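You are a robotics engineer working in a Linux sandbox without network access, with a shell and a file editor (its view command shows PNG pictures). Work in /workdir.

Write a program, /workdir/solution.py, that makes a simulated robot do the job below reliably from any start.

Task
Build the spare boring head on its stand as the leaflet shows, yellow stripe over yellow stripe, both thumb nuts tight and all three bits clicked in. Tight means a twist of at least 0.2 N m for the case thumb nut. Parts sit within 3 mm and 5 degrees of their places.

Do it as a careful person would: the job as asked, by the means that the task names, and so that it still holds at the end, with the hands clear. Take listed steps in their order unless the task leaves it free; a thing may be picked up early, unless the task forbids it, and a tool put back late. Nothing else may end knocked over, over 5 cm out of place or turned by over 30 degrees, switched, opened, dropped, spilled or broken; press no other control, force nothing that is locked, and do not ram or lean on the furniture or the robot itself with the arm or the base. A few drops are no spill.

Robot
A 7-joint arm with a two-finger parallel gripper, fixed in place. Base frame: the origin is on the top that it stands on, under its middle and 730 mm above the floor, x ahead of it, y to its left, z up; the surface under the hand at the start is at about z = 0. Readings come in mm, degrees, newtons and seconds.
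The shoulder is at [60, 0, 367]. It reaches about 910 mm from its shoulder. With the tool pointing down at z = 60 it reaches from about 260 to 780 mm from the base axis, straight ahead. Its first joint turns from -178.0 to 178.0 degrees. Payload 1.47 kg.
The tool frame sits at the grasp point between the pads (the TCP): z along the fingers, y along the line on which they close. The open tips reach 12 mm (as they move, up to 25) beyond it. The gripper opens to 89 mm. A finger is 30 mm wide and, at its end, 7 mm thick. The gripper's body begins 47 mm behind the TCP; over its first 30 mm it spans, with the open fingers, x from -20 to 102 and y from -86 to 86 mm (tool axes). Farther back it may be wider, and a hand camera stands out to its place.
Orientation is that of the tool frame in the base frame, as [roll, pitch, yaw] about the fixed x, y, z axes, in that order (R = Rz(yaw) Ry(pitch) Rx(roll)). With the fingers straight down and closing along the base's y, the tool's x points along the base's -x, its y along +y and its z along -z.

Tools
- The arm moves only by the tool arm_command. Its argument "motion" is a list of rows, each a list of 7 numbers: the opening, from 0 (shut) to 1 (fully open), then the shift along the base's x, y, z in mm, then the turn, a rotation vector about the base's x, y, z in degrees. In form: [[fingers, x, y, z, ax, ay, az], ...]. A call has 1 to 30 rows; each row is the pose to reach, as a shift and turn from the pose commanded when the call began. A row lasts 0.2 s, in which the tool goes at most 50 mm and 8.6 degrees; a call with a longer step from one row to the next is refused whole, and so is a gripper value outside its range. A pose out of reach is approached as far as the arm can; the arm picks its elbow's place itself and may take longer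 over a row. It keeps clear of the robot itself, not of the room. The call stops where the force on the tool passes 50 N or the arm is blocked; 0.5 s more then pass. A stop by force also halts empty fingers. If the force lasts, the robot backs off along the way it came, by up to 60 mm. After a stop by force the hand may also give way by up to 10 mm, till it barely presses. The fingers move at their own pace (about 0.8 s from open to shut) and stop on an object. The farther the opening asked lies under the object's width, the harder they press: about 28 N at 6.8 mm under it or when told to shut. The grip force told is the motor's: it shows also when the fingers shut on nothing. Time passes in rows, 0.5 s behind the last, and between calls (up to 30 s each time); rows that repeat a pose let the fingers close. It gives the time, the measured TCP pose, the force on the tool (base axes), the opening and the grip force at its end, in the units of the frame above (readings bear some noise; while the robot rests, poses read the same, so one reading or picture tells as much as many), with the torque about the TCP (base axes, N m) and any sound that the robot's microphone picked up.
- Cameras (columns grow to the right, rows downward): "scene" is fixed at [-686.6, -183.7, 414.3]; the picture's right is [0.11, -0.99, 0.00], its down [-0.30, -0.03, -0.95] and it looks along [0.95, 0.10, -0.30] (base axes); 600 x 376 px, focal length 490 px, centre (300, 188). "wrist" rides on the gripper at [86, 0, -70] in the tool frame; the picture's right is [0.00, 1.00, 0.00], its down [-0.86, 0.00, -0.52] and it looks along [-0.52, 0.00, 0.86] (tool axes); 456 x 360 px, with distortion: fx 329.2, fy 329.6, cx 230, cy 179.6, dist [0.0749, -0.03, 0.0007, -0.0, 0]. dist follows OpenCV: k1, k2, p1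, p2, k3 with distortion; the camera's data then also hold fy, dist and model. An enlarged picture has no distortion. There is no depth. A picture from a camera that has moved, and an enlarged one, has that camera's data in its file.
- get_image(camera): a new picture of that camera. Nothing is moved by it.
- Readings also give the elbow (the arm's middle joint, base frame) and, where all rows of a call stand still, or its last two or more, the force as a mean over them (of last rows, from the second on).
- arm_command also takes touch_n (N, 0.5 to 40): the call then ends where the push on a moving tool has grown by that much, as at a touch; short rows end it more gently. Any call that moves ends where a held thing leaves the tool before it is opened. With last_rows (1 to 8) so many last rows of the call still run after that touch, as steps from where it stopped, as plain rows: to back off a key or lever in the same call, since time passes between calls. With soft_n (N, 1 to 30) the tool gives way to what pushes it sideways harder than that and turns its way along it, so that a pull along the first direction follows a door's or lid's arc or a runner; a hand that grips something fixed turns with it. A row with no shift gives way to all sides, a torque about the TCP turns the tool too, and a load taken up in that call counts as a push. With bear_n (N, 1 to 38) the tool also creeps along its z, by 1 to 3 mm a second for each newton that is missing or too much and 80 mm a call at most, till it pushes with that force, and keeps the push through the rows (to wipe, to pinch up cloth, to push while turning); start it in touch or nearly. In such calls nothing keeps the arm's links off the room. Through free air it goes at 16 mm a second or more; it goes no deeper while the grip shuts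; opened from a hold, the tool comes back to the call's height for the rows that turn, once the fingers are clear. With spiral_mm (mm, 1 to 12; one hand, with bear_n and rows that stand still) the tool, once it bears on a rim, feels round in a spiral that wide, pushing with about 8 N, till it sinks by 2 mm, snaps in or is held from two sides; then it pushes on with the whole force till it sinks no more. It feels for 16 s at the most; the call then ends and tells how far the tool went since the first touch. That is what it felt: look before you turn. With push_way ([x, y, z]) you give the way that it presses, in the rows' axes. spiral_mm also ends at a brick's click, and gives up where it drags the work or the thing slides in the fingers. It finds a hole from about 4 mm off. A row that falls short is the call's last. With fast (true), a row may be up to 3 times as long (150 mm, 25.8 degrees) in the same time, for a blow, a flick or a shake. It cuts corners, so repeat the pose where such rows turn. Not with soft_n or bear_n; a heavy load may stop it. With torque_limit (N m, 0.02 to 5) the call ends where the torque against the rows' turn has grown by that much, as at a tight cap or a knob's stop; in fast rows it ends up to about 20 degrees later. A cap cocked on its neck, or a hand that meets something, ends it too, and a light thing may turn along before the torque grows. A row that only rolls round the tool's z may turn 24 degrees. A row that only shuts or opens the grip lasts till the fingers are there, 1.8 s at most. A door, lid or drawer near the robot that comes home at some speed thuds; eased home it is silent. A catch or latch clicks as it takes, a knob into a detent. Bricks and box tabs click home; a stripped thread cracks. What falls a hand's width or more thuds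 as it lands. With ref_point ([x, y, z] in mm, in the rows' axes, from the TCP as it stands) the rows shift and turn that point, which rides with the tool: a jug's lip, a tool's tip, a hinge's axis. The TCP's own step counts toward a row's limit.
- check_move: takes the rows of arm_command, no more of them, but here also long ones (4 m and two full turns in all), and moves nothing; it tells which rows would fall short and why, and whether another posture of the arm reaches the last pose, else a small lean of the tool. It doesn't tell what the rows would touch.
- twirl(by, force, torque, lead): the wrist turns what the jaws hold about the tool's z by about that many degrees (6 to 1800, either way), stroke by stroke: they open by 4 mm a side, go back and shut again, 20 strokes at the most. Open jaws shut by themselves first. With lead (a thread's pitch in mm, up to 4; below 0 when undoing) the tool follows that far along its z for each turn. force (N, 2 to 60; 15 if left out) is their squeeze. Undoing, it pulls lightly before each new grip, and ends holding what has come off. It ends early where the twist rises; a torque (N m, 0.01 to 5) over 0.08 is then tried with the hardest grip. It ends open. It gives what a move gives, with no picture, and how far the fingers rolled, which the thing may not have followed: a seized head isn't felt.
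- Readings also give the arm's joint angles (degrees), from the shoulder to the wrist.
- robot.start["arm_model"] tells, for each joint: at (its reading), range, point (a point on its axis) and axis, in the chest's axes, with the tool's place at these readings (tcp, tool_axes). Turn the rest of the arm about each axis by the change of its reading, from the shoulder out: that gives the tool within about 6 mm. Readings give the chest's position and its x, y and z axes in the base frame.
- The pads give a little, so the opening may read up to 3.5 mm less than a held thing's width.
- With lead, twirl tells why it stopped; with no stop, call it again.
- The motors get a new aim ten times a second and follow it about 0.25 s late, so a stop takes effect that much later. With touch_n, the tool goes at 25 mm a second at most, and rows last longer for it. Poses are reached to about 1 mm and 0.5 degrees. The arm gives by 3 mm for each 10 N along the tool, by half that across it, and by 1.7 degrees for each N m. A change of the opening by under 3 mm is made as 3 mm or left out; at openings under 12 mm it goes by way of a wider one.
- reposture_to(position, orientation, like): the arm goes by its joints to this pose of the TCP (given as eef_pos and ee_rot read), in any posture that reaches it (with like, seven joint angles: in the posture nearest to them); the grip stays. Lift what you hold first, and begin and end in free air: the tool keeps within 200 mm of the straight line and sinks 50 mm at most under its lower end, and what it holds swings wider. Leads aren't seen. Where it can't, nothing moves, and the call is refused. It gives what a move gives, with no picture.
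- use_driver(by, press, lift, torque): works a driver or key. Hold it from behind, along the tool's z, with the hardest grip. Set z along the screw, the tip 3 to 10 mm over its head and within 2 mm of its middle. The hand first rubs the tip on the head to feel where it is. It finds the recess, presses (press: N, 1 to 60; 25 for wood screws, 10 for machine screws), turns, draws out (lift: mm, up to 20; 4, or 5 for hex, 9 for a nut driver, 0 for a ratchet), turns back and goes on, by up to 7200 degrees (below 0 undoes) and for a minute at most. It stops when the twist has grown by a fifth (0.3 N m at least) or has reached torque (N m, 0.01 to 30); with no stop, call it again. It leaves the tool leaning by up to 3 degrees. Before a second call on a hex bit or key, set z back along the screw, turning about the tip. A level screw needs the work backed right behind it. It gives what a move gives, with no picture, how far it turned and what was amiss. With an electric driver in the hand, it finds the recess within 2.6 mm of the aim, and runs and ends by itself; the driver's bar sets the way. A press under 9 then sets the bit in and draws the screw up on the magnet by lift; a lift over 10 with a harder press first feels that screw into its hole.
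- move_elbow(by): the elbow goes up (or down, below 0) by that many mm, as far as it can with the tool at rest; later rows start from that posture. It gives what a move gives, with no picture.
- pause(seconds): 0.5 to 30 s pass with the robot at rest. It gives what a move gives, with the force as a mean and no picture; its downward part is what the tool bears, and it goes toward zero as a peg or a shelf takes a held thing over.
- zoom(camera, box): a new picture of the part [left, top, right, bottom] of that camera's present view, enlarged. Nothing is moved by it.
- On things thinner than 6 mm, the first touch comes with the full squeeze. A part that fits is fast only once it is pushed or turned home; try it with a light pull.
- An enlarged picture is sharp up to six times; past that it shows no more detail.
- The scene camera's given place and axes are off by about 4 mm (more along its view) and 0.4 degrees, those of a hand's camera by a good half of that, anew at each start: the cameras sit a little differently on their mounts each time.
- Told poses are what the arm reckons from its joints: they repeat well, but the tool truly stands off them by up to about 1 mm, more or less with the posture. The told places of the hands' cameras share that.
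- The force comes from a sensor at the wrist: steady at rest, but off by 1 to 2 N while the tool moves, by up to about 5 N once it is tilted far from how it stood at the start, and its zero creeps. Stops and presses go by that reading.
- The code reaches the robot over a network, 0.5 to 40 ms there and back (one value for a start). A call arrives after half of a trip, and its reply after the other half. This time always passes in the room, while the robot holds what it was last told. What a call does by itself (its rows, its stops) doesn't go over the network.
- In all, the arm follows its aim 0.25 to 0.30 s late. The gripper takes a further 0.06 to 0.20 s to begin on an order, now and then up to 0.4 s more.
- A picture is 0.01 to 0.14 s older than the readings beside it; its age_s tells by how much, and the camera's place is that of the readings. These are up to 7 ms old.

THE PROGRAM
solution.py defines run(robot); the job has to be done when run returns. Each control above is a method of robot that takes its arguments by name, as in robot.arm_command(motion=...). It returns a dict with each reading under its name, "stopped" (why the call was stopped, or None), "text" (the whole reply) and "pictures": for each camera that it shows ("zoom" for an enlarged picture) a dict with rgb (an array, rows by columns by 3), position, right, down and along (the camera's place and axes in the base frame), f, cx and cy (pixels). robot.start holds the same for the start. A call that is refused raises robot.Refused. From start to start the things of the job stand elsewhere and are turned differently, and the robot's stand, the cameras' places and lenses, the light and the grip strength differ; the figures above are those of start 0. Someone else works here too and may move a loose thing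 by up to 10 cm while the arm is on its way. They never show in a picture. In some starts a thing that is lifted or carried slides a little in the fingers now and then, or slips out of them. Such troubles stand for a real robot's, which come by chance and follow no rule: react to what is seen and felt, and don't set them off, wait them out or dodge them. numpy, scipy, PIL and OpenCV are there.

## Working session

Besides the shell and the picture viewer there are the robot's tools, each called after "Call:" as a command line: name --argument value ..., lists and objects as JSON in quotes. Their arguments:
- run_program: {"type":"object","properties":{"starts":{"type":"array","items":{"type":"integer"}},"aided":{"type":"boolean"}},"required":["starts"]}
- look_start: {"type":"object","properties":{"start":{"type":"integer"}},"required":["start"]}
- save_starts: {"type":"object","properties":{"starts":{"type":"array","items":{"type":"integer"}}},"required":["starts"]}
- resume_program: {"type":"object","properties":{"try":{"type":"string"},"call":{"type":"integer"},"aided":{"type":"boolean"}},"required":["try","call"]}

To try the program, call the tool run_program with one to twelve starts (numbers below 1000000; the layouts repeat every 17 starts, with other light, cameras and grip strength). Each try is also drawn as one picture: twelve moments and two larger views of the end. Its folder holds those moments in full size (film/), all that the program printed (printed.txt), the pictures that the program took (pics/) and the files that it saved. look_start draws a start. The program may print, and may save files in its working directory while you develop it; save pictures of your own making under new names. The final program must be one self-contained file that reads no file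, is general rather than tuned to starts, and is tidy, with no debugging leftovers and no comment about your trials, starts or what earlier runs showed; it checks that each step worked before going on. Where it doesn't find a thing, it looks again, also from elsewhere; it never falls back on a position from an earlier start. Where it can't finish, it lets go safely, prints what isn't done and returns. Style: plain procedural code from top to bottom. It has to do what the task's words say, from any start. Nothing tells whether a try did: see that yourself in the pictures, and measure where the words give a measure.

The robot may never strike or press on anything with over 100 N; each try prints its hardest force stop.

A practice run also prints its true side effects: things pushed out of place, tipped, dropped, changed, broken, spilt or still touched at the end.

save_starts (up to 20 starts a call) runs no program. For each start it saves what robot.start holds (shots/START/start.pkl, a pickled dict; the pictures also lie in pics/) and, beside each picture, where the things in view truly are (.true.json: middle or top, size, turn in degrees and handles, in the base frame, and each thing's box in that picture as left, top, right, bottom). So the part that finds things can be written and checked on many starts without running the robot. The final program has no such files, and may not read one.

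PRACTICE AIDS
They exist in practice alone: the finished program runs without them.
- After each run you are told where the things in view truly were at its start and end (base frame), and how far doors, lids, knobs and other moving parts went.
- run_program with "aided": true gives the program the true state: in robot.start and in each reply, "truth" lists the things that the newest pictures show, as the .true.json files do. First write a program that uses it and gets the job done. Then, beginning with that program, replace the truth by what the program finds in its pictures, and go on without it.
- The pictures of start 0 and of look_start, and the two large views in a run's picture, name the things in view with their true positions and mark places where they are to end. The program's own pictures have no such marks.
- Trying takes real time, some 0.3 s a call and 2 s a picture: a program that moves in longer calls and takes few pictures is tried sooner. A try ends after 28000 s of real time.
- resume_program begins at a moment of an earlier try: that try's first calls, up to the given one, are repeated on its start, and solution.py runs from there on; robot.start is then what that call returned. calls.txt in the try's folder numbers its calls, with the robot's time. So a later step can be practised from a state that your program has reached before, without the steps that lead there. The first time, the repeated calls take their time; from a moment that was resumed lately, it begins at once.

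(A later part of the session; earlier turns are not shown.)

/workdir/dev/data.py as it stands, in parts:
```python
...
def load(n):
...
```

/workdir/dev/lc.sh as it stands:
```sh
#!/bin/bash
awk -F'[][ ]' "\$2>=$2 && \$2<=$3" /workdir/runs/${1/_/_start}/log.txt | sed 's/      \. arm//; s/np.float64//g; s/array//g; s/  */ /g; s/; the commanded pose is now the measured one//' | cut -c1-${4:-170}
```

View /workdir/runs/051_start205/film.png

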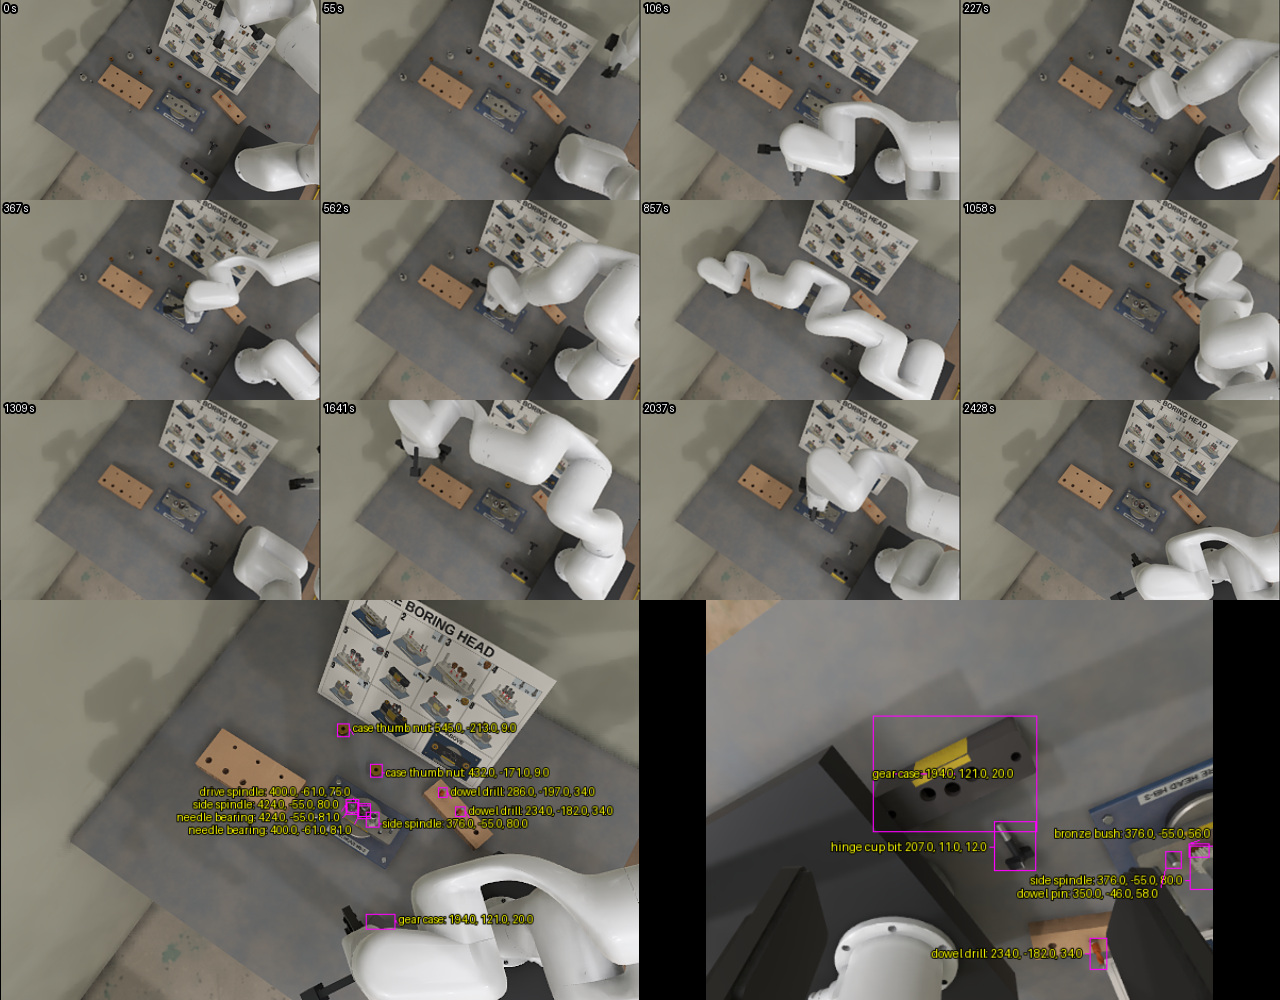

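```bash
cd /workdir && dev/lc.sh 051_205 652 672 220; echo; dev/lc.sh 051_205 776 783 220; echo; dev/lc.sh 051_205 805 810 220; echo;  dev/lc.sh 051_205 831 852 220; echo; dev/lc.sh 051_205 360 376 220
```

```text
[652 874s] [387.9, -58.0, 150.0] F [-0.2 0.2 0.3] Mz 0.01 w 20.8
[653 876s] height -0.4 0.76 SEAT true-est [-0.2 0.1 -0.5] tilt 0 vs 0.0
[653 876s] FILLED side spindle
[653 876s] STATE 8 bearing real 764
[653 876s] plan ('bearing', ([ 55.8, -202.1, 6. ]), 0, ([0. , 8. , 0. , 4.5]), True, (6.8))
[654 876s] [388.0, -58.1, 150.0] F [0. 0.2 0.5] Mz 0.01 w 30.8
[655 878s] . rep [334.4, -110.7, 214.8] F [-0.3 0.1 0.1] Mz 0.01 w 30.8 q [-75 -28 41 157 44 58 -8] dq 4
[656 880s] REFUSED reposture_to it found no way there; nothing moved
[657 880s] REFUSED reposture_to it found no way there; nothing moved
[658 880s] . rep [300.2, -144.0, 194.0] F [-0.1 0.3 0.2] Mz 0.01 w 30.8 q [-94 -38 55 161 57 62 -13] dq 1
[659 881s] REFUSED reposture_to it found no way there; nothing moved
[659 881s] travel FAILED [ 55.8 -202.1 98.5]
[659 881s] take False
[659 881s] plan ('bearing', ([ 381.5, -177.2, 6.1]), 0, ([0. , 8. , 0. , 4.5]), True, (5.4))
[660 881s] [300.7, -143.9, 194.3] F [0.1 0.1 0.3] Mz 0.03 w 30.8
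[661 884s] . rep [381.3, -177.3, 98.8] F [0. 0.1 0.5] Mz 0.01 w 30.8 q [-29 11 0 150 0 19 1] dq 0
[662 886s] look (0.92, ([-0.5, -0. , -0.1]), 'true-est [-0. 0.2 -0. ] tilt 0 vs 0.0')
[663 886s] {'touch_n': 8.0} [380.6, -177.5, 99.2] F [-0.1 -0.3 0.6] Mz 0.01 w 30.8
[664 887s] {'touch_n': 6.0} [381.2, -177.3, 31.2] F [ 0. 0.3 -0.1] Mz 0.01 w 30.8
[665 890s] {'touch_n': 3.0} [381.1, -177.3, 29.0] F [ 0.1 0.5 -0.1] Mz 0.01 w 30.8
[666 892s] [381.3, -177.5, 28.2] F [ 0.3 0.2 -0.2] Mz 0.01 w 20.8
[667 893s] {'touch_n': 22.0} [380.6, -176.9, 50.0] F [ 0. 0.3 -0.5] Mz 0.0 w 20.8
[668 895s] [381.0, -177.0, 78.3] F [ 0.2 0.3 -0.6] Mz 0.01 w 20.8
[668 896s] take True
[669 896s] . rep [380.9, -177.3, 178.7] F [ 0.1 0.3 -0.6] Mz 0.01 w 20.8 q [-28 -4 -1 150 0 34 1] dq 0
[670 898s] . rep [400.6, -60.7, 168.0] F [ 0.3 0.5 -0.5] Mz 0.01 w 20.8 q [-10 -6 0 154 0 32 -10] dq 0
[671 899s] hold True 0.92 1 fit-nom [ 0.1 -0.1 0.4] 0.5 NOM true-est [-0.2 -0.3 0.2] tilt 0 vs 0.1 NOW true-est [-0.2 -0.3 0.2] tilt 0 vs 0.1
[672 899s] [400.5, -61.0, 160.0] F [-0.1 0.3 -0.2] Mz 0.01 w 20.8

[776 1037s] [424.3, -55.1, 163.9] F [ 0. 0.3 -0.2] Mz 0.0 w 16.0
[776 1038s] press -1.086907532611761
[776 1038s] FILLED bearing
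[776 1038s] STATE 10 bearing real 917
[776 1038s] plan ('bearing', ([ 55.8, -202.1, 6. ]), 0, ([0. , 8. , 0. , 4.5]), True, (6.2))
[777 1038s] [424.2, -55.2, 163.5] F [-0.3 0.1 -0.2] Mz 0.0 w 30.8
[778 1041s] REFUSED reposture_to it found no way there; nothing moved
[779 1041s] . rep [305.8, -154.8, 196.6] F [ 0.5 0. -0.1] Mz 0.02 w 30.8 q [-78 -32 46 162 43 47 -21] dq 3
[780 1043s] REFUSED reposture_to it found no way there; nothing moved
[781 1043s] REFUSED reposture_to it found no way there; nothing moved
[781 1043s] travel FAILED [ 55.8 -202.1 98.5]
[781 1043s] take False
[781 1043s] plan ('bearing', ([ 55.8, -202.1, 6. ]), 0, ([0. , 8. , 0. , 4.5]), True, (6.3))
[782 1043s] [306.3, -154.8, 197.0] F [ 0.1 0.1 -0.1] Mz 0.01 w 30.8
[783 1045s] REFUSED reposture_to it found no way there; nothing moved

[805 1056s] REFUSED reposture_to it found no way there; nothing moved
[806 1056s] REFUSED reposture_to it found no way there; nothing moved
[806 1056s] travel FAILED [ 55.8 -202.1 98.5]
[806 1056s] take False
[806 1056s] plan ('bearing', ([ 55.8, -202.1, 6. ]), 0, ([ 0. , 8. , -11. , 4.5]), True, (9.2))
[807 1056s] [262.2, -178.9, 178.9] F [ 0. 0.2 -0.1] Mz 0.01 w 30.8
[807 1058s] travel FAILED [ 63.5 -209.9 98.5]
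[807 1058s] take False
[807 1058s] plan ('bearing', ([ 55.8, -202.1, 6. ]), 0, ([ 0. , 8. , -11. , 4.5]), True, (9.2))
[808 1058s] [262.2, -178.9, 178.9] F [ 0.1 0.1 -0.2] Mz 0.01 w 30.8
[808 1060s] travel FAILED [ 61.3 -211.7 98.5]
[808 1060s] take False
[808 1060s] plan ('bearing', ([ 55.8, -202.1, 6. ]), 0, ([ 0. , 8. , -11. , 4.5]), True, (10.0))
[809 1060s] [262.2, -178.9, 178.9] F [-0.1 0.5 0. ] Mz 0.01 w 30.8
[810 1062s] REFUSED reposture_to it found no way there; nothing moved

[831 1074s] REFUSED reposture_to it found no way there; nothing moved
[832 1074s] REFUSED reposture_to it found no way there; nothing moved
[833 1074s] REFUSED reposture_to it found no way there; nothing moved
[833 1074s] travel FAILED [ 45.1 -205. 98.5]
[833 1074s] take False
[833 1074s] plan ('bearing', ([ 55.8, -202.1, 6. ]), 0, ([-10. , 6. , 1. , 2.8]), False, (8.6))
[834 1074s] [220.7, -198.6, 163.2] F [ 0.2 0.2 -0.1] Mz 0.01 w 30.8
[835 1077s] . rep [56.1, -217.5, 96.9] F [0.2 0.2 0.2] Mz 0.01 w 30.8 q [-90 -6 -1 171 -1 25 0] dq 2
[836 1079s] look (0.89, ([-1. , 0.3, -0.1]), 'true-est [0.3 0.9 0.1] tilt 0 vs 0.0')
[837 1079s] {'touch_n': 8.0} [54.5, -216.9, 96.7] F [0.2 0.1 0.3] Mz 0.01 w 30.8
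[838 1080s] {'touch_n': 6.0} [55.3, -205.3, 30.6] F [ 0. -0.2 -0.2] Mz 0.02 w 30.8
[839 1084s] {'touch_n': 3.0} [55.5, -205.1, 27.4] F [-0.2 0.2 -0.1] Mz 0.01 w 30.8
[840 1086s] [55.5, -205.0, 27.6] F [-0.3 0. -0.3] Mz 0.0 w 20.8
[841 1087s] {'touch_n': 22.0} [54.7, -205.0, 49.7] F [ 0. 0. -0.2] Mz 0.02 w 20.8
[842 1089s] [54.7, -205.0, 77.6] F [ 0. -0.1 -0.7] Mz 0.02 w 20.8
[842 1090s] take True
[843 1090s] . rep [54.6, -205.2, 178.3] F [-0.1 0.1 -0.4] Mz 0.02 w 20.8 q [-87 -32 -5 171 -4 51 2] dq 1
[844 1091s] . rep [317.7, -174.4, 223.5] F [-0.3 0.2 -0.4] Mz 0.0 w 20.8 q [-31 -14 -3 148 -2 56 1] dq 0
[845 1093s] . rep [439.1, 161.9, 242.2] F [-0.2 0.5 -0.1] Mz 0.0 w 0.0 q [ 13 3 10 127 -1 61 1] dq 12 heard: thud stopped: the held thing left the tool
[845 1095s] travel FAILED [461.6 187.3 57.7]
[845 1095s] carry False
[845 1095s] put_aside [436.2 160.5 12. ]
[846 1095s] [439.6, 159.2, 242.2] F [ 0. -0.1 -0.2] Mz -0.02 w 88.8 heard: thud, thud
[847 1097s] . rep [465.5, 177.2, 138.1] F [ 0.2 0. -0.2] Mz 0.0 w 88.8 q [ 24 14 0 134 0 32 -6] dq 1
[849 1099s] . rep [482.3, 114.0, 125.1] F [-0.2 0. -0.2] Mz 0.0 w 88.8 q [ 10 20 0 127 18 43 41] dq 0
[850 1100s] inspect True
[851 1100s] [482.1, 114.2, 125.3] F [-0.1 -0.1 -0.2] Mz 0.0 w 88.8
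[852 1103s] . rep [432.5, 214.7, 324.9] F [-0.3 0. -0.3] Mz 0.02 w 88.8 q [ 18 -13 3 134 27 54 -85] dq 3

[360 416s] inspect True
[360 416s] look_for True
[360 416s] take False
[360 416s] plan ('bush', ([ 639.3, -105.3, 8.9]), 0, ([ 0. , 15.5, 0. , 4.5]), True, (4.4))
[361 416s] [678.2, -243.9, 134.3] F [0.4 0.2 0.1] Mz 0.01 w 28.8
[362 418s] . rep [639.8, -105.5, 106.1] F [ 0.1 -0.2 0.4] Mz 0.01 w 28.8 q [-10 40 -1 99 1 41 -3] dq 1
[363 419s] look (0.91, ([-0.2, 1.2, -0.1]), 'true-est [-0.1 -0.9 0.1] tilt 0 vs 0.0')
[364 419s] {'touch_n': 8.0} [638.8, -104.4, 105.6] F [ 0.5 0. -0.1] Mz 0.0 w 28.8
[365 420s] {'touch_n': 6.0} [639.3, -103.9, 38.4] F [-0.2 0.2 0.3] Mz 0.0 w 28.8
[366 424s] {'touch_n': 3.0} [639.1, -104.0, 35.2] F [-0.3 0. 0.3] Mz 0.01 w 28.8
[367 425s] [639.1, -104.0, 35.2] F [-0.4 0.1 0.3] Mz 0.01 w 18.4
[368 427s] {'touch_n': 22.0} [638.9, -104.0, 57.3] F [-0.2 0.1 -0.2] Mz 0.0 w 18.4
[369 429s] [638.9, -104.2, 85.7] F [-0.2 0. -0.3] Mz 0.0 w 18.4
[369 430s] take True
[369 430s] travel FAILED [400.1 -61.1 121.3]
[369 430s] travel FAILED [400.1 -61.1 121.3]
[369 430s] travel FAILED [400.1 -61.1 121.3]
[369 430s] carry False
[370 430s] [638.7, -104.3, 125.0] F [-0.3 0.3 -0.3] Mz 0.01 w 18.4
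[371 432s] . rep [458.7, 185.8, 85.4] F [-0.4 0.4 -0.1] Mz 0.0 w 18.4 q [ 25 22 0 135 0 23 -3] dq 0
[372 434s] {'touch_n': 2.0} [459.9, 185.0, 35.2] F [0. 0.5 0.2] Mz 0.0 w 18.4 touch
[373 440s] [459.3, 186.1, 34.9] F [-0.3 0.1 0.2] Mz 0.01 w 27.6
[374 442s] [458.9, 185.5, 79.8] F [-0.2 0.2 -0.1] Mz 0.0 w 27.6
[374 444s] put_aside [459.9 185. 12. ]
[375 444s] [458.9, 185.5, 79.7] F [-0.4 0.2 -0.2] Mz 0.0 w 88.8
[376 445s] . rep [489.1, 201.8, 138.6] F [-0.4 0.3 0.2] Mz 0.0 w 88.8 q [ 24 19 1 128 0 34 -4] dq 1
```

```bash
cd /workdir && cat src/c_arm.py src/f_motion.py
```

```text
# ---------------------------------------------------------------- the arm's model

COLUMN = np.array([60.0, 0.0, 0.0])


def learn_arm(start):
    model = start["arm_model"]
    chest = np.array(start["chest position"])
    W["zero"] = np.array(model["at"])
    W["limits"] = np.array(model["range"])
    W["axes"] = unit(model["axis"])
    W["pivots"] = np.array(model["point"]) + chest
    W["tcp"] = np.array(model["tcp"]) + chest
    W["tool"] = Rotation.from_matrix(np.array(model["tool_axes"]).T).as_matrix()


def forward(q):
    """TCP, tool axes, joint pivots and joint axes for rows of joint angles."""
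    q = np.atleast_2d(q)
    rot, shift = np.tile(np.eye(3), (len(q), 1, 1)), np.zeros((len(q), 3))
    pivots, axes = [], []
    for j in range(7):
        pivot = shift + rot @ W["pivots"][j]
        pivots.append(pivot)
        axes.append(rot @ W["axes"][j])
        rot = rot @ turn((q[:, j] - W["zero"][j])[:, None] * W["axes"][j])
        shift = pivot - rot @ W["pivots"][j]
    return shift + rot @ W["tcp"], rot @ W["tool"], np.stack(pivots, 1), np.stack(axes, 1)


def inverse(p, rot, near, stiff=2):
    """Joint angles for rows of poses, found from postures near them with one joint kept nearly still, and which of
    them are comfortably in reach."""
    p, rot = np.atleast_2d(p), np.reshape(rot, (-1, 3, 3))
    q = np.array(np.broadcast_to(near, (len(p), 7)), float)
    ease = np.where(np.arange(7) == stiff, 0.15, 1.0)
    busy = np.arange(len(p))
    for _ in range(25):
        tcp, tool, pivots, axes = forward(q[busy])
        miss = np.hstack([(p[busy] - tcp) / 300.0, np.radians(turn_of(rot[busy] @ tool.transpose(0, 2, 1)))])
        jac = np.concatenate([np.cross(axes, tcp[:, None] - pivots) / 300.0, axes], axis=2) * ease[:, None]
        step = ease * (jac @ np.linalg.solve(jac.transpose(0, 2, 1) @ jac + 5e-4 * np.eye(6), miss[:, :, None]))[:, :, 0]
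        q[busy] += np.degrees(step) * np.minimum(1.0, 0.5 / np.maximum(np.abs(step).max(axis=1, keepdims=True), 1e-9))
        busy = busy[np.linalg.norm(miss, axis=1) > 1e-3]
        if not len(busy):
            break
    good = np.all((q > W["limits"][:, 0] + 3.0) & (q < W["limits"][:, 1] - 3.0), axis=1)
    good &= q[:, 3] > 36.0
    good[busy] = False
    return q, good


def first_guess(p, rot, side):
    """A rough posture for each pose: with the elbow up (side 0), out to the right (1) or out to the left (-1)."""
    azimuth = bearing_of(p - 247.0 * rot[:, :, 2] - COLUMN)
    q = np.tile([60.0 * side, -70.0, -85.0 * side, 165.0, -80.0 * side, 70.0, 52.0 * side] if side
                else [0.0, 10.0, 0.0, 125.0, 0.0, 45.0, 0.0], (len(p), 1))
    q[:, 0] += azimuth
    q[:, 6] = wrap(q[:, 6] + azimuth - bearing_of(np.cross(rot[:, :, 1], -UP)))
    return q


# ---------------------------------------------------------------- keeping the hand and the arm clear

def finger_points(width):
    """Points all over the two fingers, as (x, y, z, radius) in the tool frame."""
    points = []
    for back in (0, 4, 8, 13, 19, 26, 34, 43):
        inner, outer = width / 2, width / 2 + 7.0 + 0.45 * back
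        outline = [(x, y) for x in np.linspace(-15, 15, 9) for y in (inner, outer)]
        outline += [(x, y) for x in (-15, 15) for y in np.linspace(inner, outer, 4 + back // 15)[1:-1]]
        points += [(x, side * y, fingertip(width) - back, 0.0) for x, y in outline for side in (-1, 1)]
    return np.array(points)


def hand_balls(width, fingers=False):
    """Balls that cover the hand behind the fingers, or with them, and leave a little room."""
    tip, half = fingertip(width), width / 2
    pairs = [(0, half + 20, tip - 58, 25), (0, max(half + 26, 40), -58, 23), (0, 13, -67, 23), (0, 17, -112, 44),
             (0, 12, -150, 46), (-40, 10, -115, 24), (92, 6, -84, 30), (62, 0, -115, 24)]
    if fingers:
        pairs += [(x, half + 4 + 0.22 * back, tip - back, 9 + 0.2 * back) for x in (-8, 8) for back in (7, 20, 36)]
    return np.array([(x, side * y, z, r) for x, y, z, r in pairs for side in (-1, 1)], float)


def held_balls():
    held = W["held"]
    if held is None:
        return np.zeros((0, 4))
    if held["kind"] == "case":
        return np.array([[*at(held, x, y, z), 17] for x in range(-68, 69, 17) for y in (-12, 12) for z in (12, 28)])
    return np.array([[*along(held, h), r + 1] for h, r in SHAPES[held["kind"]]["outside"]])


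def obstacles(*without):
    things = [item for item in W["things"] if not any(item is other for other in without)]
    return [solid for item in things for solid in solids_of(item)] + W["walls"] + ROBOT_BODY + [BENCH_TOP]


def least_gap(centres, radii, solids, enough):
    """For each row of balls, the smallest gap to any of the solids, up to enough."""
    gaps = np.full(len(centres), float(enough))
    hubs = centres.mean(axis=1)
    reach = (np.linalg.norm(centres - hubs[:, None], axis=-1) + radii).max(axis=1)
    for solid in solids:
        rows = gap_to(solid, hubs) - reach < gaps
        if rows.any():
            gaps[rows] = np.minimum(gaps[rows], (gap_to(solid, centres[rows]) - radii).min(axis=1))
    return gaps


def tool_gap(p, rot, balls, solids, enough=30.0):
    return least_gap(p[:, None] + balls[:, :3] @ rot.transpose(0, 2, 1), balls[:, 3], solids, enough)


def arm_gap(q, solids, enough=30.0):
    tcp, tool, pivots, _ = forward(q)
    elbow, wrist = pivots[:, 3], pivots[:, 5]
    centres = [elbow + share * (wrist - elbow) for share in (0.0, 0.25, 0.5, 0.75, 1.0)]
    centres += [tcp - back * tool[:, :, 2] for back in (245.0, 195.0)]
    solids = [solid for solid in solids if solid is not ROBOT_COLUMN]
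    return least_gap(np.stack(centres, 1), np.array([85, 95, 85, 70, 68, 58, 50.0]), solids, enough)


def postures(p, rot, solids, steps=()):
    """Joint angles for rows of poses, and which of them will do, also for going straight on by each of the steps.
    The elbow is up, or else, with the fingers down near the column, aside."""
    p, rot = np.atleast_2d(p), np.reshape(rot, (-1, 3, 3))
    q, good = np.zeros((len(p), 7)), np.zeros(len(p), bool)
    cramped = (np.linalg.norm((p - COLUMN)[:, :2], axis=1) < 330) & (rot[:, 2, 2] < -0.9)
    for side in (0, 1, -1):
        rows = np.flatnonzero(~good & ((side == 0) | cramped))
        if len(rows):
            found, _ = inverse(p[rows], rot[rows], first_guess(p[rows], rot[rows], side), 1 if side else 2)
            found[:, ::2] = wrap(found[:, ::2])
            found, fine = inverse(p[rows], rot[rows], found, 1 if side else 2)
            fine &= (np.abs(found[:, [1, 5]]).max(axis=1) > 14.0) & (np.abs(found[:, 4]) < 120.0)
            fine &= (arm_gap(found, solids) > 0) & ~balked_at(found) & ((found[:, 3] < 170.0) | (found[:, 5] > 0))
            for step in steps:
                beyond, reached = inverse((p + step)[rows], rot[rows], found, None)
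                fine &= reached & (arm_gap(beyond, solids) > 0)
            q[rows], good[rows] = found, fine
    return q, good


def balked_at(q):
    """Which postures are like one that the arm could not be brought to."""
    return (np.abs(q[:, None] - np.reshape(W["balked"], (-1, 7))).max(axis=-1) < 12.0).any(axis=1)


def body_gap(q, solids, width=None):
    """The smallest gap that the arm, the hand and what it holds leave at each row of joint angles."""
    tcp, tool, _, _ = forward(q)
    balls = np.vstack([hand_balls(width or W["now"]["grip_width"], True), held_balls()])
    return np.minimum(tool_gap(tcp, tool, balls, solids), arm_gap(q, solids))


# ---------------------------------------------------------------- moving

def note(reply):
    W["now"] = reply
    W["heard"] += " ".join(line for line in reply["text"].splitlines() if line.startswith("heard"))
    return reply


def measured_pose():
    return np.array(W["now"]["eef_pos"]), Rotation.from_euler("xyz", W["now"]["ee_rot"], degrees=True).as_matrix()


def joints():
    return np.array(W["now"]["joint angles"])


def felt():
    """The force on the tool beyond what it bore in free air."""
    mean = re.search(r"mean force: \[(.*?)\]", W["now"]["text"])
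    return np.array(mean.group(1).split(",") if mean else W["now"]["ft_force"], float) - W["free force"]


def tare():
    W["free force"] = W["free force"] + felt()


def opening_of(width):
    """The gripper's value for a width; for None, the one that leaves the fingers as they are."""
    if width is not None:
        W["shut"] = width == 0
    elif W["shut"]:
        width = 0.0
    return float(np.clip((W["now"]["grip_width"] if width is None else width) / W["full width"], 0.0, 1.0))


def command(rows, **options):
    return note(W["robot"].arm_command(motion=np.asarray(rows, float).tolist(), **options))


def move(p=None, rot=None, width=None, pace=35.0, rest=1, **options):
    """A short straight move. Tells whether it ran to its end."""
    start, start_rot = W["aim"]
    p, rot = start if p is None else p, start_rot if rot is None else rot
    step = np.r_[p - start, turn_of(rot @ start_rot.T)]
    count = int(np.clip(np.ceil(max(np.linalg.norm(step[:3]) / pace, np.linalg.norm(step[3:]) / 7.0)), 1, 30 - rest))
    shares = np.minimum(np.arange(1, count + rest + 1) / count, 1.0)
    reply = command(np.c_[np.full(len(shares), opening_of(width)), shares[:, None] * step], **options)
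    if reply["stopped"] and "as much as was asked" in reply["text"]:
        way = unit(step[:3])
        W["aim"] = start + way * (way @ (measured_pose()[0] - start)), measured_pose()[1]
    else:
        W["aim"] = measured_pose() if reply["stopped"] else (p, rot)
    return not reply["stopped"]


def shift(step, **options):
    return move(W["aim"][0] + step, **options)


def set_fingers(width):
    move(width=width, rest=1)


def relax():
    """Gives way until the tool bears no load."""
    for _ in range(6):
        if np.linalg.norm(felt()) < 1.6:
            break
        shift(felt() * [0.17, 0.17, 0.33] + 0.15 * felt()[2] * outward(), rest=2)
    W["aim"] = measured_pose()


def outward():
    """The way in which the tool creeps when it presses down."""
    return unit((W["aim"][0] - COLUMN) * [1, 1, 0])


def swing(q, pose=None, splits=2):
    """Goes by the joints to a posture. Tells whether it got there. A swing that would take the tool far off a straight
    line, or below its ends, is made in halves, since the arm would pick another way for it."""
    path, tools, _, _ = forward(np.linspace(joints(), q, 9))
    p, rot = pose or (path[-1], tools[-1])
    if np.linalg.norm(path - np.linspace(path[0], path[-1], 9), axis=1).max() > 140 or path[:, 2].min() < path[::8, 2].min() - 15:
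        return swing((joints() + q) / 2, None, splits) and swing(q, pose, splits)
    try:
        reply = note(W["robot"].reposture_to(position=p.tolist(), like=q.tolist(),
                                             orientation=Rotation.from_matrix(rot).as_euler("xyz", degrees=True).tolist()))
    except W["robot"].Refused:
        return splits > 0 and swing((joints() + q) / 2, None, splits - 1) and swing(q, pose, splits - 1)
    W["aim"] = measured_pose() if reply["stopped"] else (p, rot)
    return not reply["stopped"]


def tucked(azimuth, radius, roll):
    """The posture with the hand high up and close to the column."""
    return np.r_[azimuth, postures(COLUMN + [radius, 0.0, 450.0], pointing_down(0.0), [])[0][0, 1:6], roll]


def ways_out(q):
    """Ways, as lists of postures, from a posture up into free air."""
    p, rot = (part[0] for part in forward(q)[:2])
    lift = max(245.0 - p[2], 50.0)
    inward = unit((COLUMN - p) * [1, 1, 0])
    steps = np.array([0.6 * lift * UP, lift * UP, lift * -rot[:, 2] + 60 * inward, (lift + 110) * UP])
    raised, good = inverse(p + steps, [rot] * len(steps), q, None)
    ways = [[]] + [[posture] for posture in raised[good]]
    return ways + [way + [high] for high in [tucked(q[0], radius, q[6]) for radius in (240, 330, 420)] for way in ways]


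def route_to(goal, solids):
    """The shortest of the ways to a posture that keeps well clear of everything, or at least clear; else None."""
    here, backs = joints(), ways_out(goal)
    routes = [np.array([here] + out + back[::-1] + [goal]) for out in ways_out(here) for back in backs]
    routes.sort(key=lambda route: (np.abs(np.diff(route, axis=0)).max(axis=1) + 25).sum())
    end_gaps, ends = body_gap(np.array([here, goal]), solids), forward(np.array([here, goal]))[0]

    @functools.lru_cache(maxsize=None)
    def gaps_between(a, b):
        q = np.linspace(a, b, int(np.abs(np.subtract(a, b)).max() / 2.5) + 6)
        return body_gap(q, solids), np.linalg.norm(forward(q)[0][:, None] - ends, axis=-1)

    for room, route in itertools.product((22.0, 10.0, 2.0), routes):
        legs = (gaps_between(tuple(a), tuple(b)) for a, b in zip(route[:-1], route[1:]))
        if all(np.all(gaps >= np.minimum((end_gaps - 3 + away * room / 180).min(axis=1), room)) for gaps, away in legs):
            return route[1:]
    return None


def travel(p, rot, then=None):
    """Takes the hand through free air to a pose, in a posture from which it can go straight on to the point then.
    Tells whether it got there."""
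    solids, then = obstacles(), p if then is None else then
    for _ in range(2):
        final, good = postures(then, rot, solids, [p - then])
        if not good[0]:
            break
        route = route_to(inverse(p, rot, final, None)[0][0], solids)
        if route is not None and all(swing(q) for q in route[:-1]) and swing(route[-1], (p, rot)):
            return True
        if W["held"] and not holding():
            break
        W["balked"].append(final[0])
    return False
```

```bash
cd /workdir && dev/lc.sh 051_205 319 360 200; echo; dev/lc.sh 051_205 95 104 200; echo; dev/lc.sh 051_205 516 531 200; ls runs/051_start205/pics | head -5; ls shots | head -30
```

```text
[319 366s] [351.8, -46.1, 146.7] F [-0.1 -0.2 0.1] Mz 0.0 w 0.0
[319 368s] press -0.3586398650021181
[319 368s] FILLED pin
[319 368s] STATE 2 bush real 372
[319 368s] plan ('bush', ([ 614.3, -204.4, 9. ]), 0, ([ 0. , 15.5, 0. , 4.5]), True, (4.4))
[320 368s] [351.9, -46.2, 146.6] F [-0.1 0. -0.4] Mz 0.01 w 28.8
[321 370s] . rep [468.4, -234.2, 346.7] F [0.4 0.3 0.1] Mz -0.05 w 28.8 q [ 25 -12 -44 127 -38 56 4] dq 2
[322 372s] . rep [614.5, -204.2, 106.1] F [-0.3 -0.5 0. ] Mz 0.01 w 28.8 q [-20 40 0 98 1 42 2] dq 1
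[323 373s] look (0.85, ([-0.9, 0.4, -0.1]), 'true-est [0.6 0. 0.1] tilt 0 vs 0.0')
[324 373s] {'touch_n': 8.0} [613.3, -203.4, 106.4] F [ 0. -0.1 0. ] Mz 0.01 w 28.8
[325 374s] {'touch_n': 6.0} [613.3, -203.8, 38.8] F [0.1 0. 0.1] Mz 0.01 w 28.8
[326 378s] {'touch_n': 3.0} [613.2, -203.8, 36.4] F [0.3 0.1 0.2] Mz 0.02 w 28.8
[327 380s] [613.2, -203.8, 36.4] F [0.4 0.1 0.1] Mz 0.02 w 18.4
[328 381s] {'touch_n': 22.0} [613.6, -203.7, 54.4] F [ 0.2 0.1 -0.5] Mz 0.01 w 0.0 stopped in row 6: the held thing left the tool
[329 382s] [613.5, -203.6, 82.2] F [ 0.3 0.1 -0.4] Mz 0.0 w 0.0
[330 384s] [613.5, -203.7, 82.2] F [ 0.2 0.1 -0.4] Mz 0.0 w 88.8
[331 386s] . rep [642.9, -220.4, 135.0] F [ 0. 0.1 -0.1] Mz 0.01 w 88.8 q [-20 43 0 88 0 49 9] dq 0
[333 387s] . rep [660.7, -158.4, 122.5] F [0.3 0.2 0.3] Mz -0.01 w 88.8 q [-10 50 0 76 -14 63 -48] dq 0
[334 388s] inspect True
[335 388s] [660.4, -158.7, 122.5] F [ 0.1 0.1 -0.1] Mz -0.01 w 88.8
[336 396s] . rep [588.5, -304.8, 324.3] F [ 0. -0.1 0. ] Mz 0.01 w 88.8 q [-28 28 -2 80 1 72 59] dq 2
[341 400s] . rep [588.1, -304.7, 324.5] F [ 0.3 -0.1 -0.2] Mz 0.03 w 88.8 q [-37 21 1 95 23 58 -78] dq 1
[346 404s] . rep [649.3, -157.8, 324.5] F [ 0.1 -0.1 0. ] Mz 0.02 w 88.8 q [-14 13 -1 110 0 36 0] dq 1
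[351 407s] . rep [562.1, -134.3, 324.2] F [ 0.4 0. -0.2] Mz 0.04 w 88.8 q [-27 4 4 117 25 53 -81] dq 4
[356 409s] [562.2, -134.4, 324.5] F [ 0.3 0.1 -0.1] Mz 0.03 w 88.8
[357 411s] . rep [645.2, -210.5, 134.9] F [0.4 0. 0.2] Mz 0.01 w 88.8 q [ -20 42 0 89 0 49 -110] dq 0
[359 413s] . rep [678.2, -244.1, 134.1] F [0.1 0. 0. ] Mz 0.01 w 88.8 q [-22 52 0 72 0 56 -22] dq 0
[360 416s] inspect True
[360 416s] look_for True
[360 416s] take False
[360 416s] plan ('bush', ([ 639.3, -105.3, 8.9]), 0, ([ 0. , 15.5, 0. , 4.5]), True, (4.4))

[99 60s] REFUSED reposture_to it found no way there; nothing moved
[100 60s] . rep [16.5, -338.2, 324.2] F [0.2 0.2 0.1] Mz -0.01 w 88.8 q [-95 -34 -2 152 -2 52 32] dq 2
[101 62s] REFUSED reposture_to it found no way there; nothing moved
[102 62s] . rep [38.7, -340.5, 324.0] F [-0.6 0.2 0.6] Mz 0.02 w 88.8 q [-91 -39 -3 156 -2 46 17] dq 2
[103 63s] REFUSED reposture_to it found no way there; nothing moved
[103 63s] travel FAILED [ 60. -340. 325.]
[104 63s] . rep [230.2, -293.8, 324.6] F [-0.2 0.1 0. ] Mz 0.0 w 88.8 q [-58 -25 -1 142 -1 64 1] dq 2

[516 662s] [461.0, 198.7, 25.2] F [-0.2 0.4 0.2] Mz -0.15 w 18.8
[517 663s] {'touch_n': 22.0} [461.0, 198.6, 47.0] F [ 0. 0.5 -0.6] Mz -0.16 w 18.8
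[518 665s] [461.0, 199.2, 75.0] F [ 0. 0.2 -0.4] Mz -0.17 w 18.8
[518 666s] take True
[519 666s] . rep [459.8, 199.1, 176.9] F [-0.2 0.5 -0.6] Mz -0.16 w 18.8 q [ 46 51 -3 80 -30 106 153] dq 1
[520 667s] REFUSED reposture_to it found no way there; nothing moved
[521 667s] . rep [455.0, 192.0, 98.9] F [-0.4 0.3 -0.6] Mz -0.06 w 18.8 q [ 36 46 -2 92 -15 83 76] dq 0
[522 669s] . rep [473.5, 193.0, 58.9] F [-0.8 0. -0.6] Mz -0.02 w 18.8 q [ 25 42 0 104 0 60 0] dq 0
[523 672s] hold True 0.91 1 fit-nom [-0. -0.1 1.1] 0.2 NOM true-est [ 0.3 -0.2 1.6] tilt 90 vs 89.8 NOW true-est [ 0.3 -0.2 1.6] tilt 90 vs 89.8
[524 672s] [473.6, 192.9, 51.4] F [-0.6 0.2 -0.4] Mz 0.0 w 18.8
[525 673s] {'touch_n': 5.0} [474.1, 192.9, 38.6] F [-0.2 -0.1 1.1] Mz -0.01 w 10.0 touch
[525 674s] carry False
[525 674s] put_aside [459.4 186. 12. ]
[526 674s] [474.3, 192.5, 37.6] F [-0.2 -0.3 0.2] Mz 0.0 w 88.8
[527 676s] . rep [515.4, 218.8, 125.9] F [-0.2 -0.4 0. ] Mz -0.01 w 88.8 q [ 25 34 2 104 -2 58 -3] dq 2
[529 677s] . rep [483.1, 161.8, 138.2] F [-0.3 -0.1 0.1] Mz 0.0 w 88.8 q [ 22 16 -1 132 1 32 65] dq 1
[530 679s] inspect True
[530 679s] look_for True
[530 679s] plan ('bush', ([467.6, 186.3, 8. ]), 72, ([-10. , 13.3, -11. , 7.2]), False, (10.9))
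[531 679s] [483.1, 162.0, 138.0] F [ 0. -0.1 0. ] Mz 0.0 w 29.6
000_scene.json
000_scene.png
000_wrist.json
000_wrist.png
002_zoom.json
0
1
10
1005
11
12
13
14
15
16
17
2
22
26
3
34
4
5
6
7
8
9
```

```bash
cd /workdir && cat src/e_room.py
```

```text
# ---------------------------------------------------------------- finding the large things

MAP_STEP = 4.0
MAP_LINE = np.arange(-900.0, 900.0, MAP_STEP)


def map_points(height):
    x, y = np.meshgrid(MAP_LINE + 200.0, MAP_LINE)
    return np.stack([x, y, np.full_like(x, height)], -1)


def level_map(views, height, things=()):
    """What the views show at a height, past these things, as seen from above: colours, and where there are any."""
    points, solids = map_points(height), ROBOT_BODY + [solid for item in things for solid in solids_of(item)[:3]]
    rgb, steepest = np.zeros(points.shape, np.float32), np.zeros(points.shape[:2])
    for view in views:
        place, axes = camera_of(view)
        rays = unit(points - place)
        merit = shows(view, points) * (-rays[..., 2] + 0.3 * (rays @ axes[2]))
        better = merit > steepest
        better[better] = ~hidden_by(solids, points[better], place)
        rgb[better] = sample(cv2.blur(view["rgb"], (4, 4)), project(view, points))[better]
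        steepest[better] = merit[better]
    return rgb, steepest > 0


def best_places(evidence, allowed, patches, turns, count):
    """Scores, positions and turns at which a pattern of (x, y, length, width, weight) patches fits a map best."""
    found, pivot = [], (len(MAP_LINE) / 2.0,) * 2
    for yaw in turns:
        warp = cv2.getRotationMatrix2D(pivot, float(yaw), 1.0)
        turned = cv2.warpAffine(evidence.astype(np.float32), warp, evidence.shape, borderMode=cv2.BORDER_REPLICATE)
        score = 100.0 * cv2.warpAffine(allowed.astype(np.float32), warp, evidence.shape, flags=cv2.INTER_NEAREST)
        for x, y, length, width, weight in patches:
            mean = cv2.blur(turned, (2 * int(length / MAP_STEP / 2) + 1, 2 * int(width / MAP_STEP / 2) + 1))
            score = score + weight * np.roll(mean, (-round(y / MAP_STEP), -round(x / MAP_STEP)), (0, 1))
        for _ in range(count):
            row, column = np.unravel_index(score.argmax(), score.shape)
            cell = cv2.invertAffineTransform(warp) @ [column, row, 1.0]
            found.append((score[row, column], np.r_[cell * MAP_STEP + MAP_LINE[0] + [200.0, 0.0], 0.0], yaw))
            score[max(row - 3, 0):row + 4, max(column - 3, 0):column + 4] = -np.inf
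    places = []
    for score, pos, yaw in sorted(found, key=lambda place: -place[0]):
        if len(places) < count and all(np.linalg.norm(pos - p) > 10 or abs(wrap(yaw - y)) > 8 for _, p, y in places):
            places.append((score, pos, yaw))
    return places


def slab_patches(length, width):
    """Inside counts for, a band all round against."""
    inner, outer = length * width, (length + 40) * (width + 40)
    return [(0, 0, length, width, 1 + inner / (outer - inner)), (0, 0, length + 40, width + 40, -outer / (outer - inner))]


FLAT = (8, 8, 0, 0, 0, 4)
MOUNT_SLACK = (2.0, 2.0, 3.0, 0.35, 0.35, 0.35)


def settle(slab, views, calibrate=False):
    """Slides and turns a large thing onto its edges, from a rough guess. To calibrate, each view finds it on its own,
    and the camera's mount is set so that they agree."""
    views = [view for view in views if shows(view, middle(slab))[0]]
    groups = [[view] for view in views] if calibrate and views else [views]
    found = max(([search(dict(slab, rot=about_z(angle) @ slab["rot"]), group, 16.0) for group in groups]
                 for angle in np.arange(-7.5, 8, 1.5)), key=lambda items: sum(item["match"] for item in items))
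    if len(found) == 1:
        return fit(found[0], views, FLAT, 3.0)
    pixels = [project(view, middle(item)) for view, item in zip(views, found)]

    def misses(guess):
        W["mount error"] = guess[2:]
        centre = middle(slab) + np.r_[guess[:2], 0.0]
        return np.r_[np.ravel([project(view, centre) - pixel for view, pixel in zip(views, pixels)]), guess[2:] / MOUNT_SLACK]

    guess = optimize.least_squares(misses, np.zeros(8), loss="soft_l1").x
    W["mount error"] = guess[2:]
    slab = dict(found[0], pos=slab["pos"] + np.r_[guess[:2], 0.0])
    for reach in (3.0, 2.0):
        slab = fit(slab, views, FLAT, reach, mount_slack=MOUNT_SLACK)
    return slab


def find_stand(views):
    """Finds the stand by its blue plate and tells by its holes which way round it is. This also calibrates the camera."""
    rgb, seen = level_map(views, 10.0)
    near = seen & (np.linalg.norm(map_points(0.0) - [300.0, 0.0, 0.0], axis=-1) < 330)
    W["bench tint"] = np.zeros(2)
    W["bench tint"] = np.array([np.median(tint[near]) for tint in tints(rgb)[1:]])
    _, red, yellow = tints(rgb)
    blue = np.where(seen, np.clip((-red - yellow - 0.08) / 0.1, 0, 1), 0.2)
    ways = []
    for _, pos, yaw in best_places(blue, seen, slab_patches(200, 120), range(0, 180, 3), 3):
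        for half in (0, 180):
            W["mount error"] = np.zeros(6)
            ways.append((settle(thing("stand", pos, about_z(yaw + half)), views, True), W["mount error"]))
    stand, W["mount error"] = max(ways, key=lambda way: way[0]["match"])
    return stand if stand["match"] > 0.5 else None


def find_leaflet(views):
    """Finds the leaflet behind the stand by the white margin along its foot. Its frame: the middle of the foot,
    y to the front."""
    rgb, seen = level_map(views, 0.0)
    local = (map_points(0.0) - W["stand"]["pos"]) @ W["stand"]["rot"]
    behind = seen & (local[..., 1] < -80) & (local[..., 1] > -340) & (np.abs(local[..., 0]) < 260)
    bright = tints(rgb)[0]
    bright = np.clip(bright, *np.percentile(bright[behind], [25, 90]))
    patches = [(0, -8, 410, 10, 1.0), (0, 8, 410, 10, -1.0), (0, -60, 410, 100, 0.3), (0, 40, 410, 60, -0.3),
               (-232, -8, 36, 10, -0.2), (232, -8, 36, 10, -0.2), (-192, -8, 36, 10, 0.2), (192, -8, 36, 10, 0.2)]
    places = best_places(bright, behind, patches, bearing_of(W["stand"]["rot"][:, 0]) + np.arange(-30, 31), 4)
    leaflet = max((settle(thing("leaflet", pos, about_z(yaw)), views) for _, pos, yaw in places), key=lambda item: item["match"])
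    return leaflet if leaflet["match"] > 0.5 else None


def find_walls(views):
    """Finds the bench's edges, square to the stand, and takes a wall to stand at each unless floor or table shows."""
    rgb, seen = level_map(views, 0.0, W["things"])
    colours = np.stack(tints(rgb), -1) * [0.15, 1.0, 1.0]
    colours[ndimage.binary_dilation(~seen, iterations=2)] = np.nan
    origin, out = W["stand"]["pos"], np.arange(-900.0, 900.0, 2.0)
    W["walls"], W["bench"] = [], []
    for axis in (0, 1):
        normal, lengthwise = W["stand"]["rot"][:, axis], W["stand"]["rot"][:, 1 - axis]
        grid = origin + out[:, None, None] * normal + np.linspace(-0.45, 0.45, 90)[:, None] * BENCH[1 - axis] * lengthwise
        cells = (grid[..., :2] - [200.0, 0.0] - MAP_LINE[0]) / MAP_STEP
        strips = np.ma.masked_invalid(sample(colours, cells, False))
        strips[np.any((cells < 0) | (cells > len(MAP_LINE) - 1), axis=-1)] = np.ma.masked
        changes = np.roll(strips, -4, axis=0) - np.roll(strips, 4, axis=0)
        sizes = np.linalg.norm(np.ma.median(changes, axis=1).filled(0.0), axis=1)
        sizes = ndimage.uniform_filter1d(np.tanh(sizes / 0.08) * np.clip(changes[..., 0].count(axis=1) / 20, 0, 1), 7)
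        span = int(BENCH[axis] / 2)
        low = np.argmax((sizes + np.roll(sizes, -span)) * (out < -200) * (out + BENCH[axis] > 200))
        for side, row in ((-1, low), (1, low + span)):
            edge = side * (out[row] + normal @ origin)
            W["bench"].append((side * normal, edge))
            beyond = strips[np.clip(row + side * np.arange(8, 70), 0, len(out) - 1)]
            no_wall = np.ma.mean((beyond[..., 1] > 0.025) | (beyond[..., 2] < 0.0)) if beyond.count() > 600 else 0.0
            if no_wall < 0.3 and edge - side * normal @ COLUMN > 200:
                W["walls"].append(box(side * normal * (edge + 2996.0), W["stand"]["rot"], [3000.0] * 3))


def on_bench(points, margin=0.0):
    return np.all([points @ normal < edge - margin for normal, edge in W["bench"]], axis=0)


def find_slab(kind, views):
    """Finds a wooden holder by its colour, or the case by its yellow stripe."""
    length, width, top, _ = SLABS[kind]
    rgb, seen = level_map(views, top, [item for item in W["things"] if item["kind"] not in [kind, *SHAPES]])
    _, red, yellow = tints(rgb)
    seen &= on_bench(map_points(0.0), 5.0)
    if kind == "case":
        colour = seen * (yellow > 0.6) * (red < 0.3) * 1.0
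        patches = [(0, 20, 52, 6, 1.0), (0, 4, 150, 20, -1.0), (-56, 20, 40, 6, -0.5), (56, 20, 40, 6, -0.5)]
    else:
        colour = np.where(seen, (red > 0.1) & (yellow > 0.12) & (yellow < 0.65), 0.2)
        patches = slab_patches(length + 4, width + 4)
    places = best_places(colour, seen, patches, range(0, 360 if kind == "case" else 180, 3), 6)
    slab = max((settle(thing(kind, pos, about_z(yaw)), views) for _, pos, yaw in places), key=lambda item: item["match"])
    return slab if slab["match"] > 0.45 else None
```

```bash
cd /workdir && python3 -c "
import cv2,json,numpy as np
a=cv2.imread('runs/051_start205/pics/000_scene.png');b=cv2.imread('runs/051_start205/pics/000_wrist.png')
print(json.load(open('runs/051_start205/pics/000_scene.json')))
im=np.zeros((376,1056,3),np.uint8);im[:,:600]=a;im[:360,600:]=b
cv2.imwrite('pics/m.png',cv2.resize(im,None,fx=1.5,fy=1.5))
"; grep -n "no way" runs/051_start205/calls.txt | head -3; sed -n 1,64p src/a_head.py; grep -n "ROBOT_" src/b_models.py; grep -c "REFUSED" runs/05[01]*/log.txt runs/04[6-9]*/log.txt
```

```text
{'position': [306.9, 228.6, 1112.1], 'right': [-0.8322, -0.5545, 0.0], 'down': [-0.5311, 0.7971, -0.2873], 'along': [0.1593, -0.2391, -0.9578], 'f': 500.0, 'cx': 300.0, 'cy': 188.0, 'age_s': 0.071}
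"""Builds the spare boring head on its stand, step by step as the leaflet shows.

Lengths are in mm, angles in degrees, forces in newtons, all in the base frame.
"""
import functools
import itertools
import re

import cv2
import numpy as np
from scipy import ndimage, optimize
from scipy.spatial.transform import Rotation

UP = np.array([0.0, 0.0, 1.0])

# What is known about the robot and the room during one run.
W = {}


# ---------------------------------------------------------------- small geometry

def unit(v):
    v = np.asarray(v, float)
    return v / np.maximum(np.linalg.norm(v, axis=-1, keepdims=True), 1e-9)


def turn(vector):
    """Rotation matrix of a rotation vector in degrees."""
    return Rotation.from_rotvec(vector, degrees=True).as_matrix()


def turn_of(matrix):
    return Rotation.from_matrix(matrix).as_rotvec(degrees=True)


def about_z(angle):
    c, s, _ = heading(angle)
    return np.array([[c, -s, 0.0], [s, c, 0.0], [0.0, 0.0, 1.0]])


def heading(angle):
    return np.array([np.cos(np.radians(angle)), np.sin(np.radians(angle)), 0.0])


def bearing_of(v):
    return np.degrees(np.arctan2(v[..., 1], v[..., 0]))


def wrap(angle):
    return (angle + 180.0) % 360.0 - 180.0


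def angle_between(a, b):
    return np.degrees(np.arccos(np.clip(np.sum(unit(a) * unit(b), axis=-1), -1.0, 1.0)))


def turn_onto(a, b):
    """The least rotation that takes one direction to another."""
    return turn(unit(np.cross(a, b)) * angle_between(a, b))


def pointing_down(yaw, tilt=0.0):
    """Tool axes with the fingers down and the camera towards yaw; tilt leans the fingers towards it."""
    return about_z(yaw) @ turn([180.0, 0.0, 0.0]) @ turn([0.0, tilt, 0.0])
198:ROBOT_PLATE = box([5, 35, 85], np.eye(3), [136, 176, 16])
199:ROBOT_COLUMN = rod([60, 0, 265], np.eye(3), 70, 165)
200:ROBOT_BODY = [ROBOT_PLATE, rod([0, 0, 35], np.eye(3), 115, 35), ROBOT_COLUMN,
runs/050_start205/log.txt:14
runs/050_start206/log.txt:0
runs/050_start207/log.txt:1
runs/050_start211/log.txt:1
runs/050_start216/log.txt:10
runs/050_start218/log.txt:9
runs/051_start205/log.txt:56
runs/051_start207/log.txt:55
runs/051_start216/log.txt:5
runs/051_start219/log.txt:6
runs/046_start12/log.txt:0
runs/047_start206/log.txt:4
runs/047_start215/log.txt:0
runs/047_start216/log.txt:0
runs/047_start220/log.txt:1
runs/049_start206/log.txt:0
runs/049_start220/log.txt:0
```

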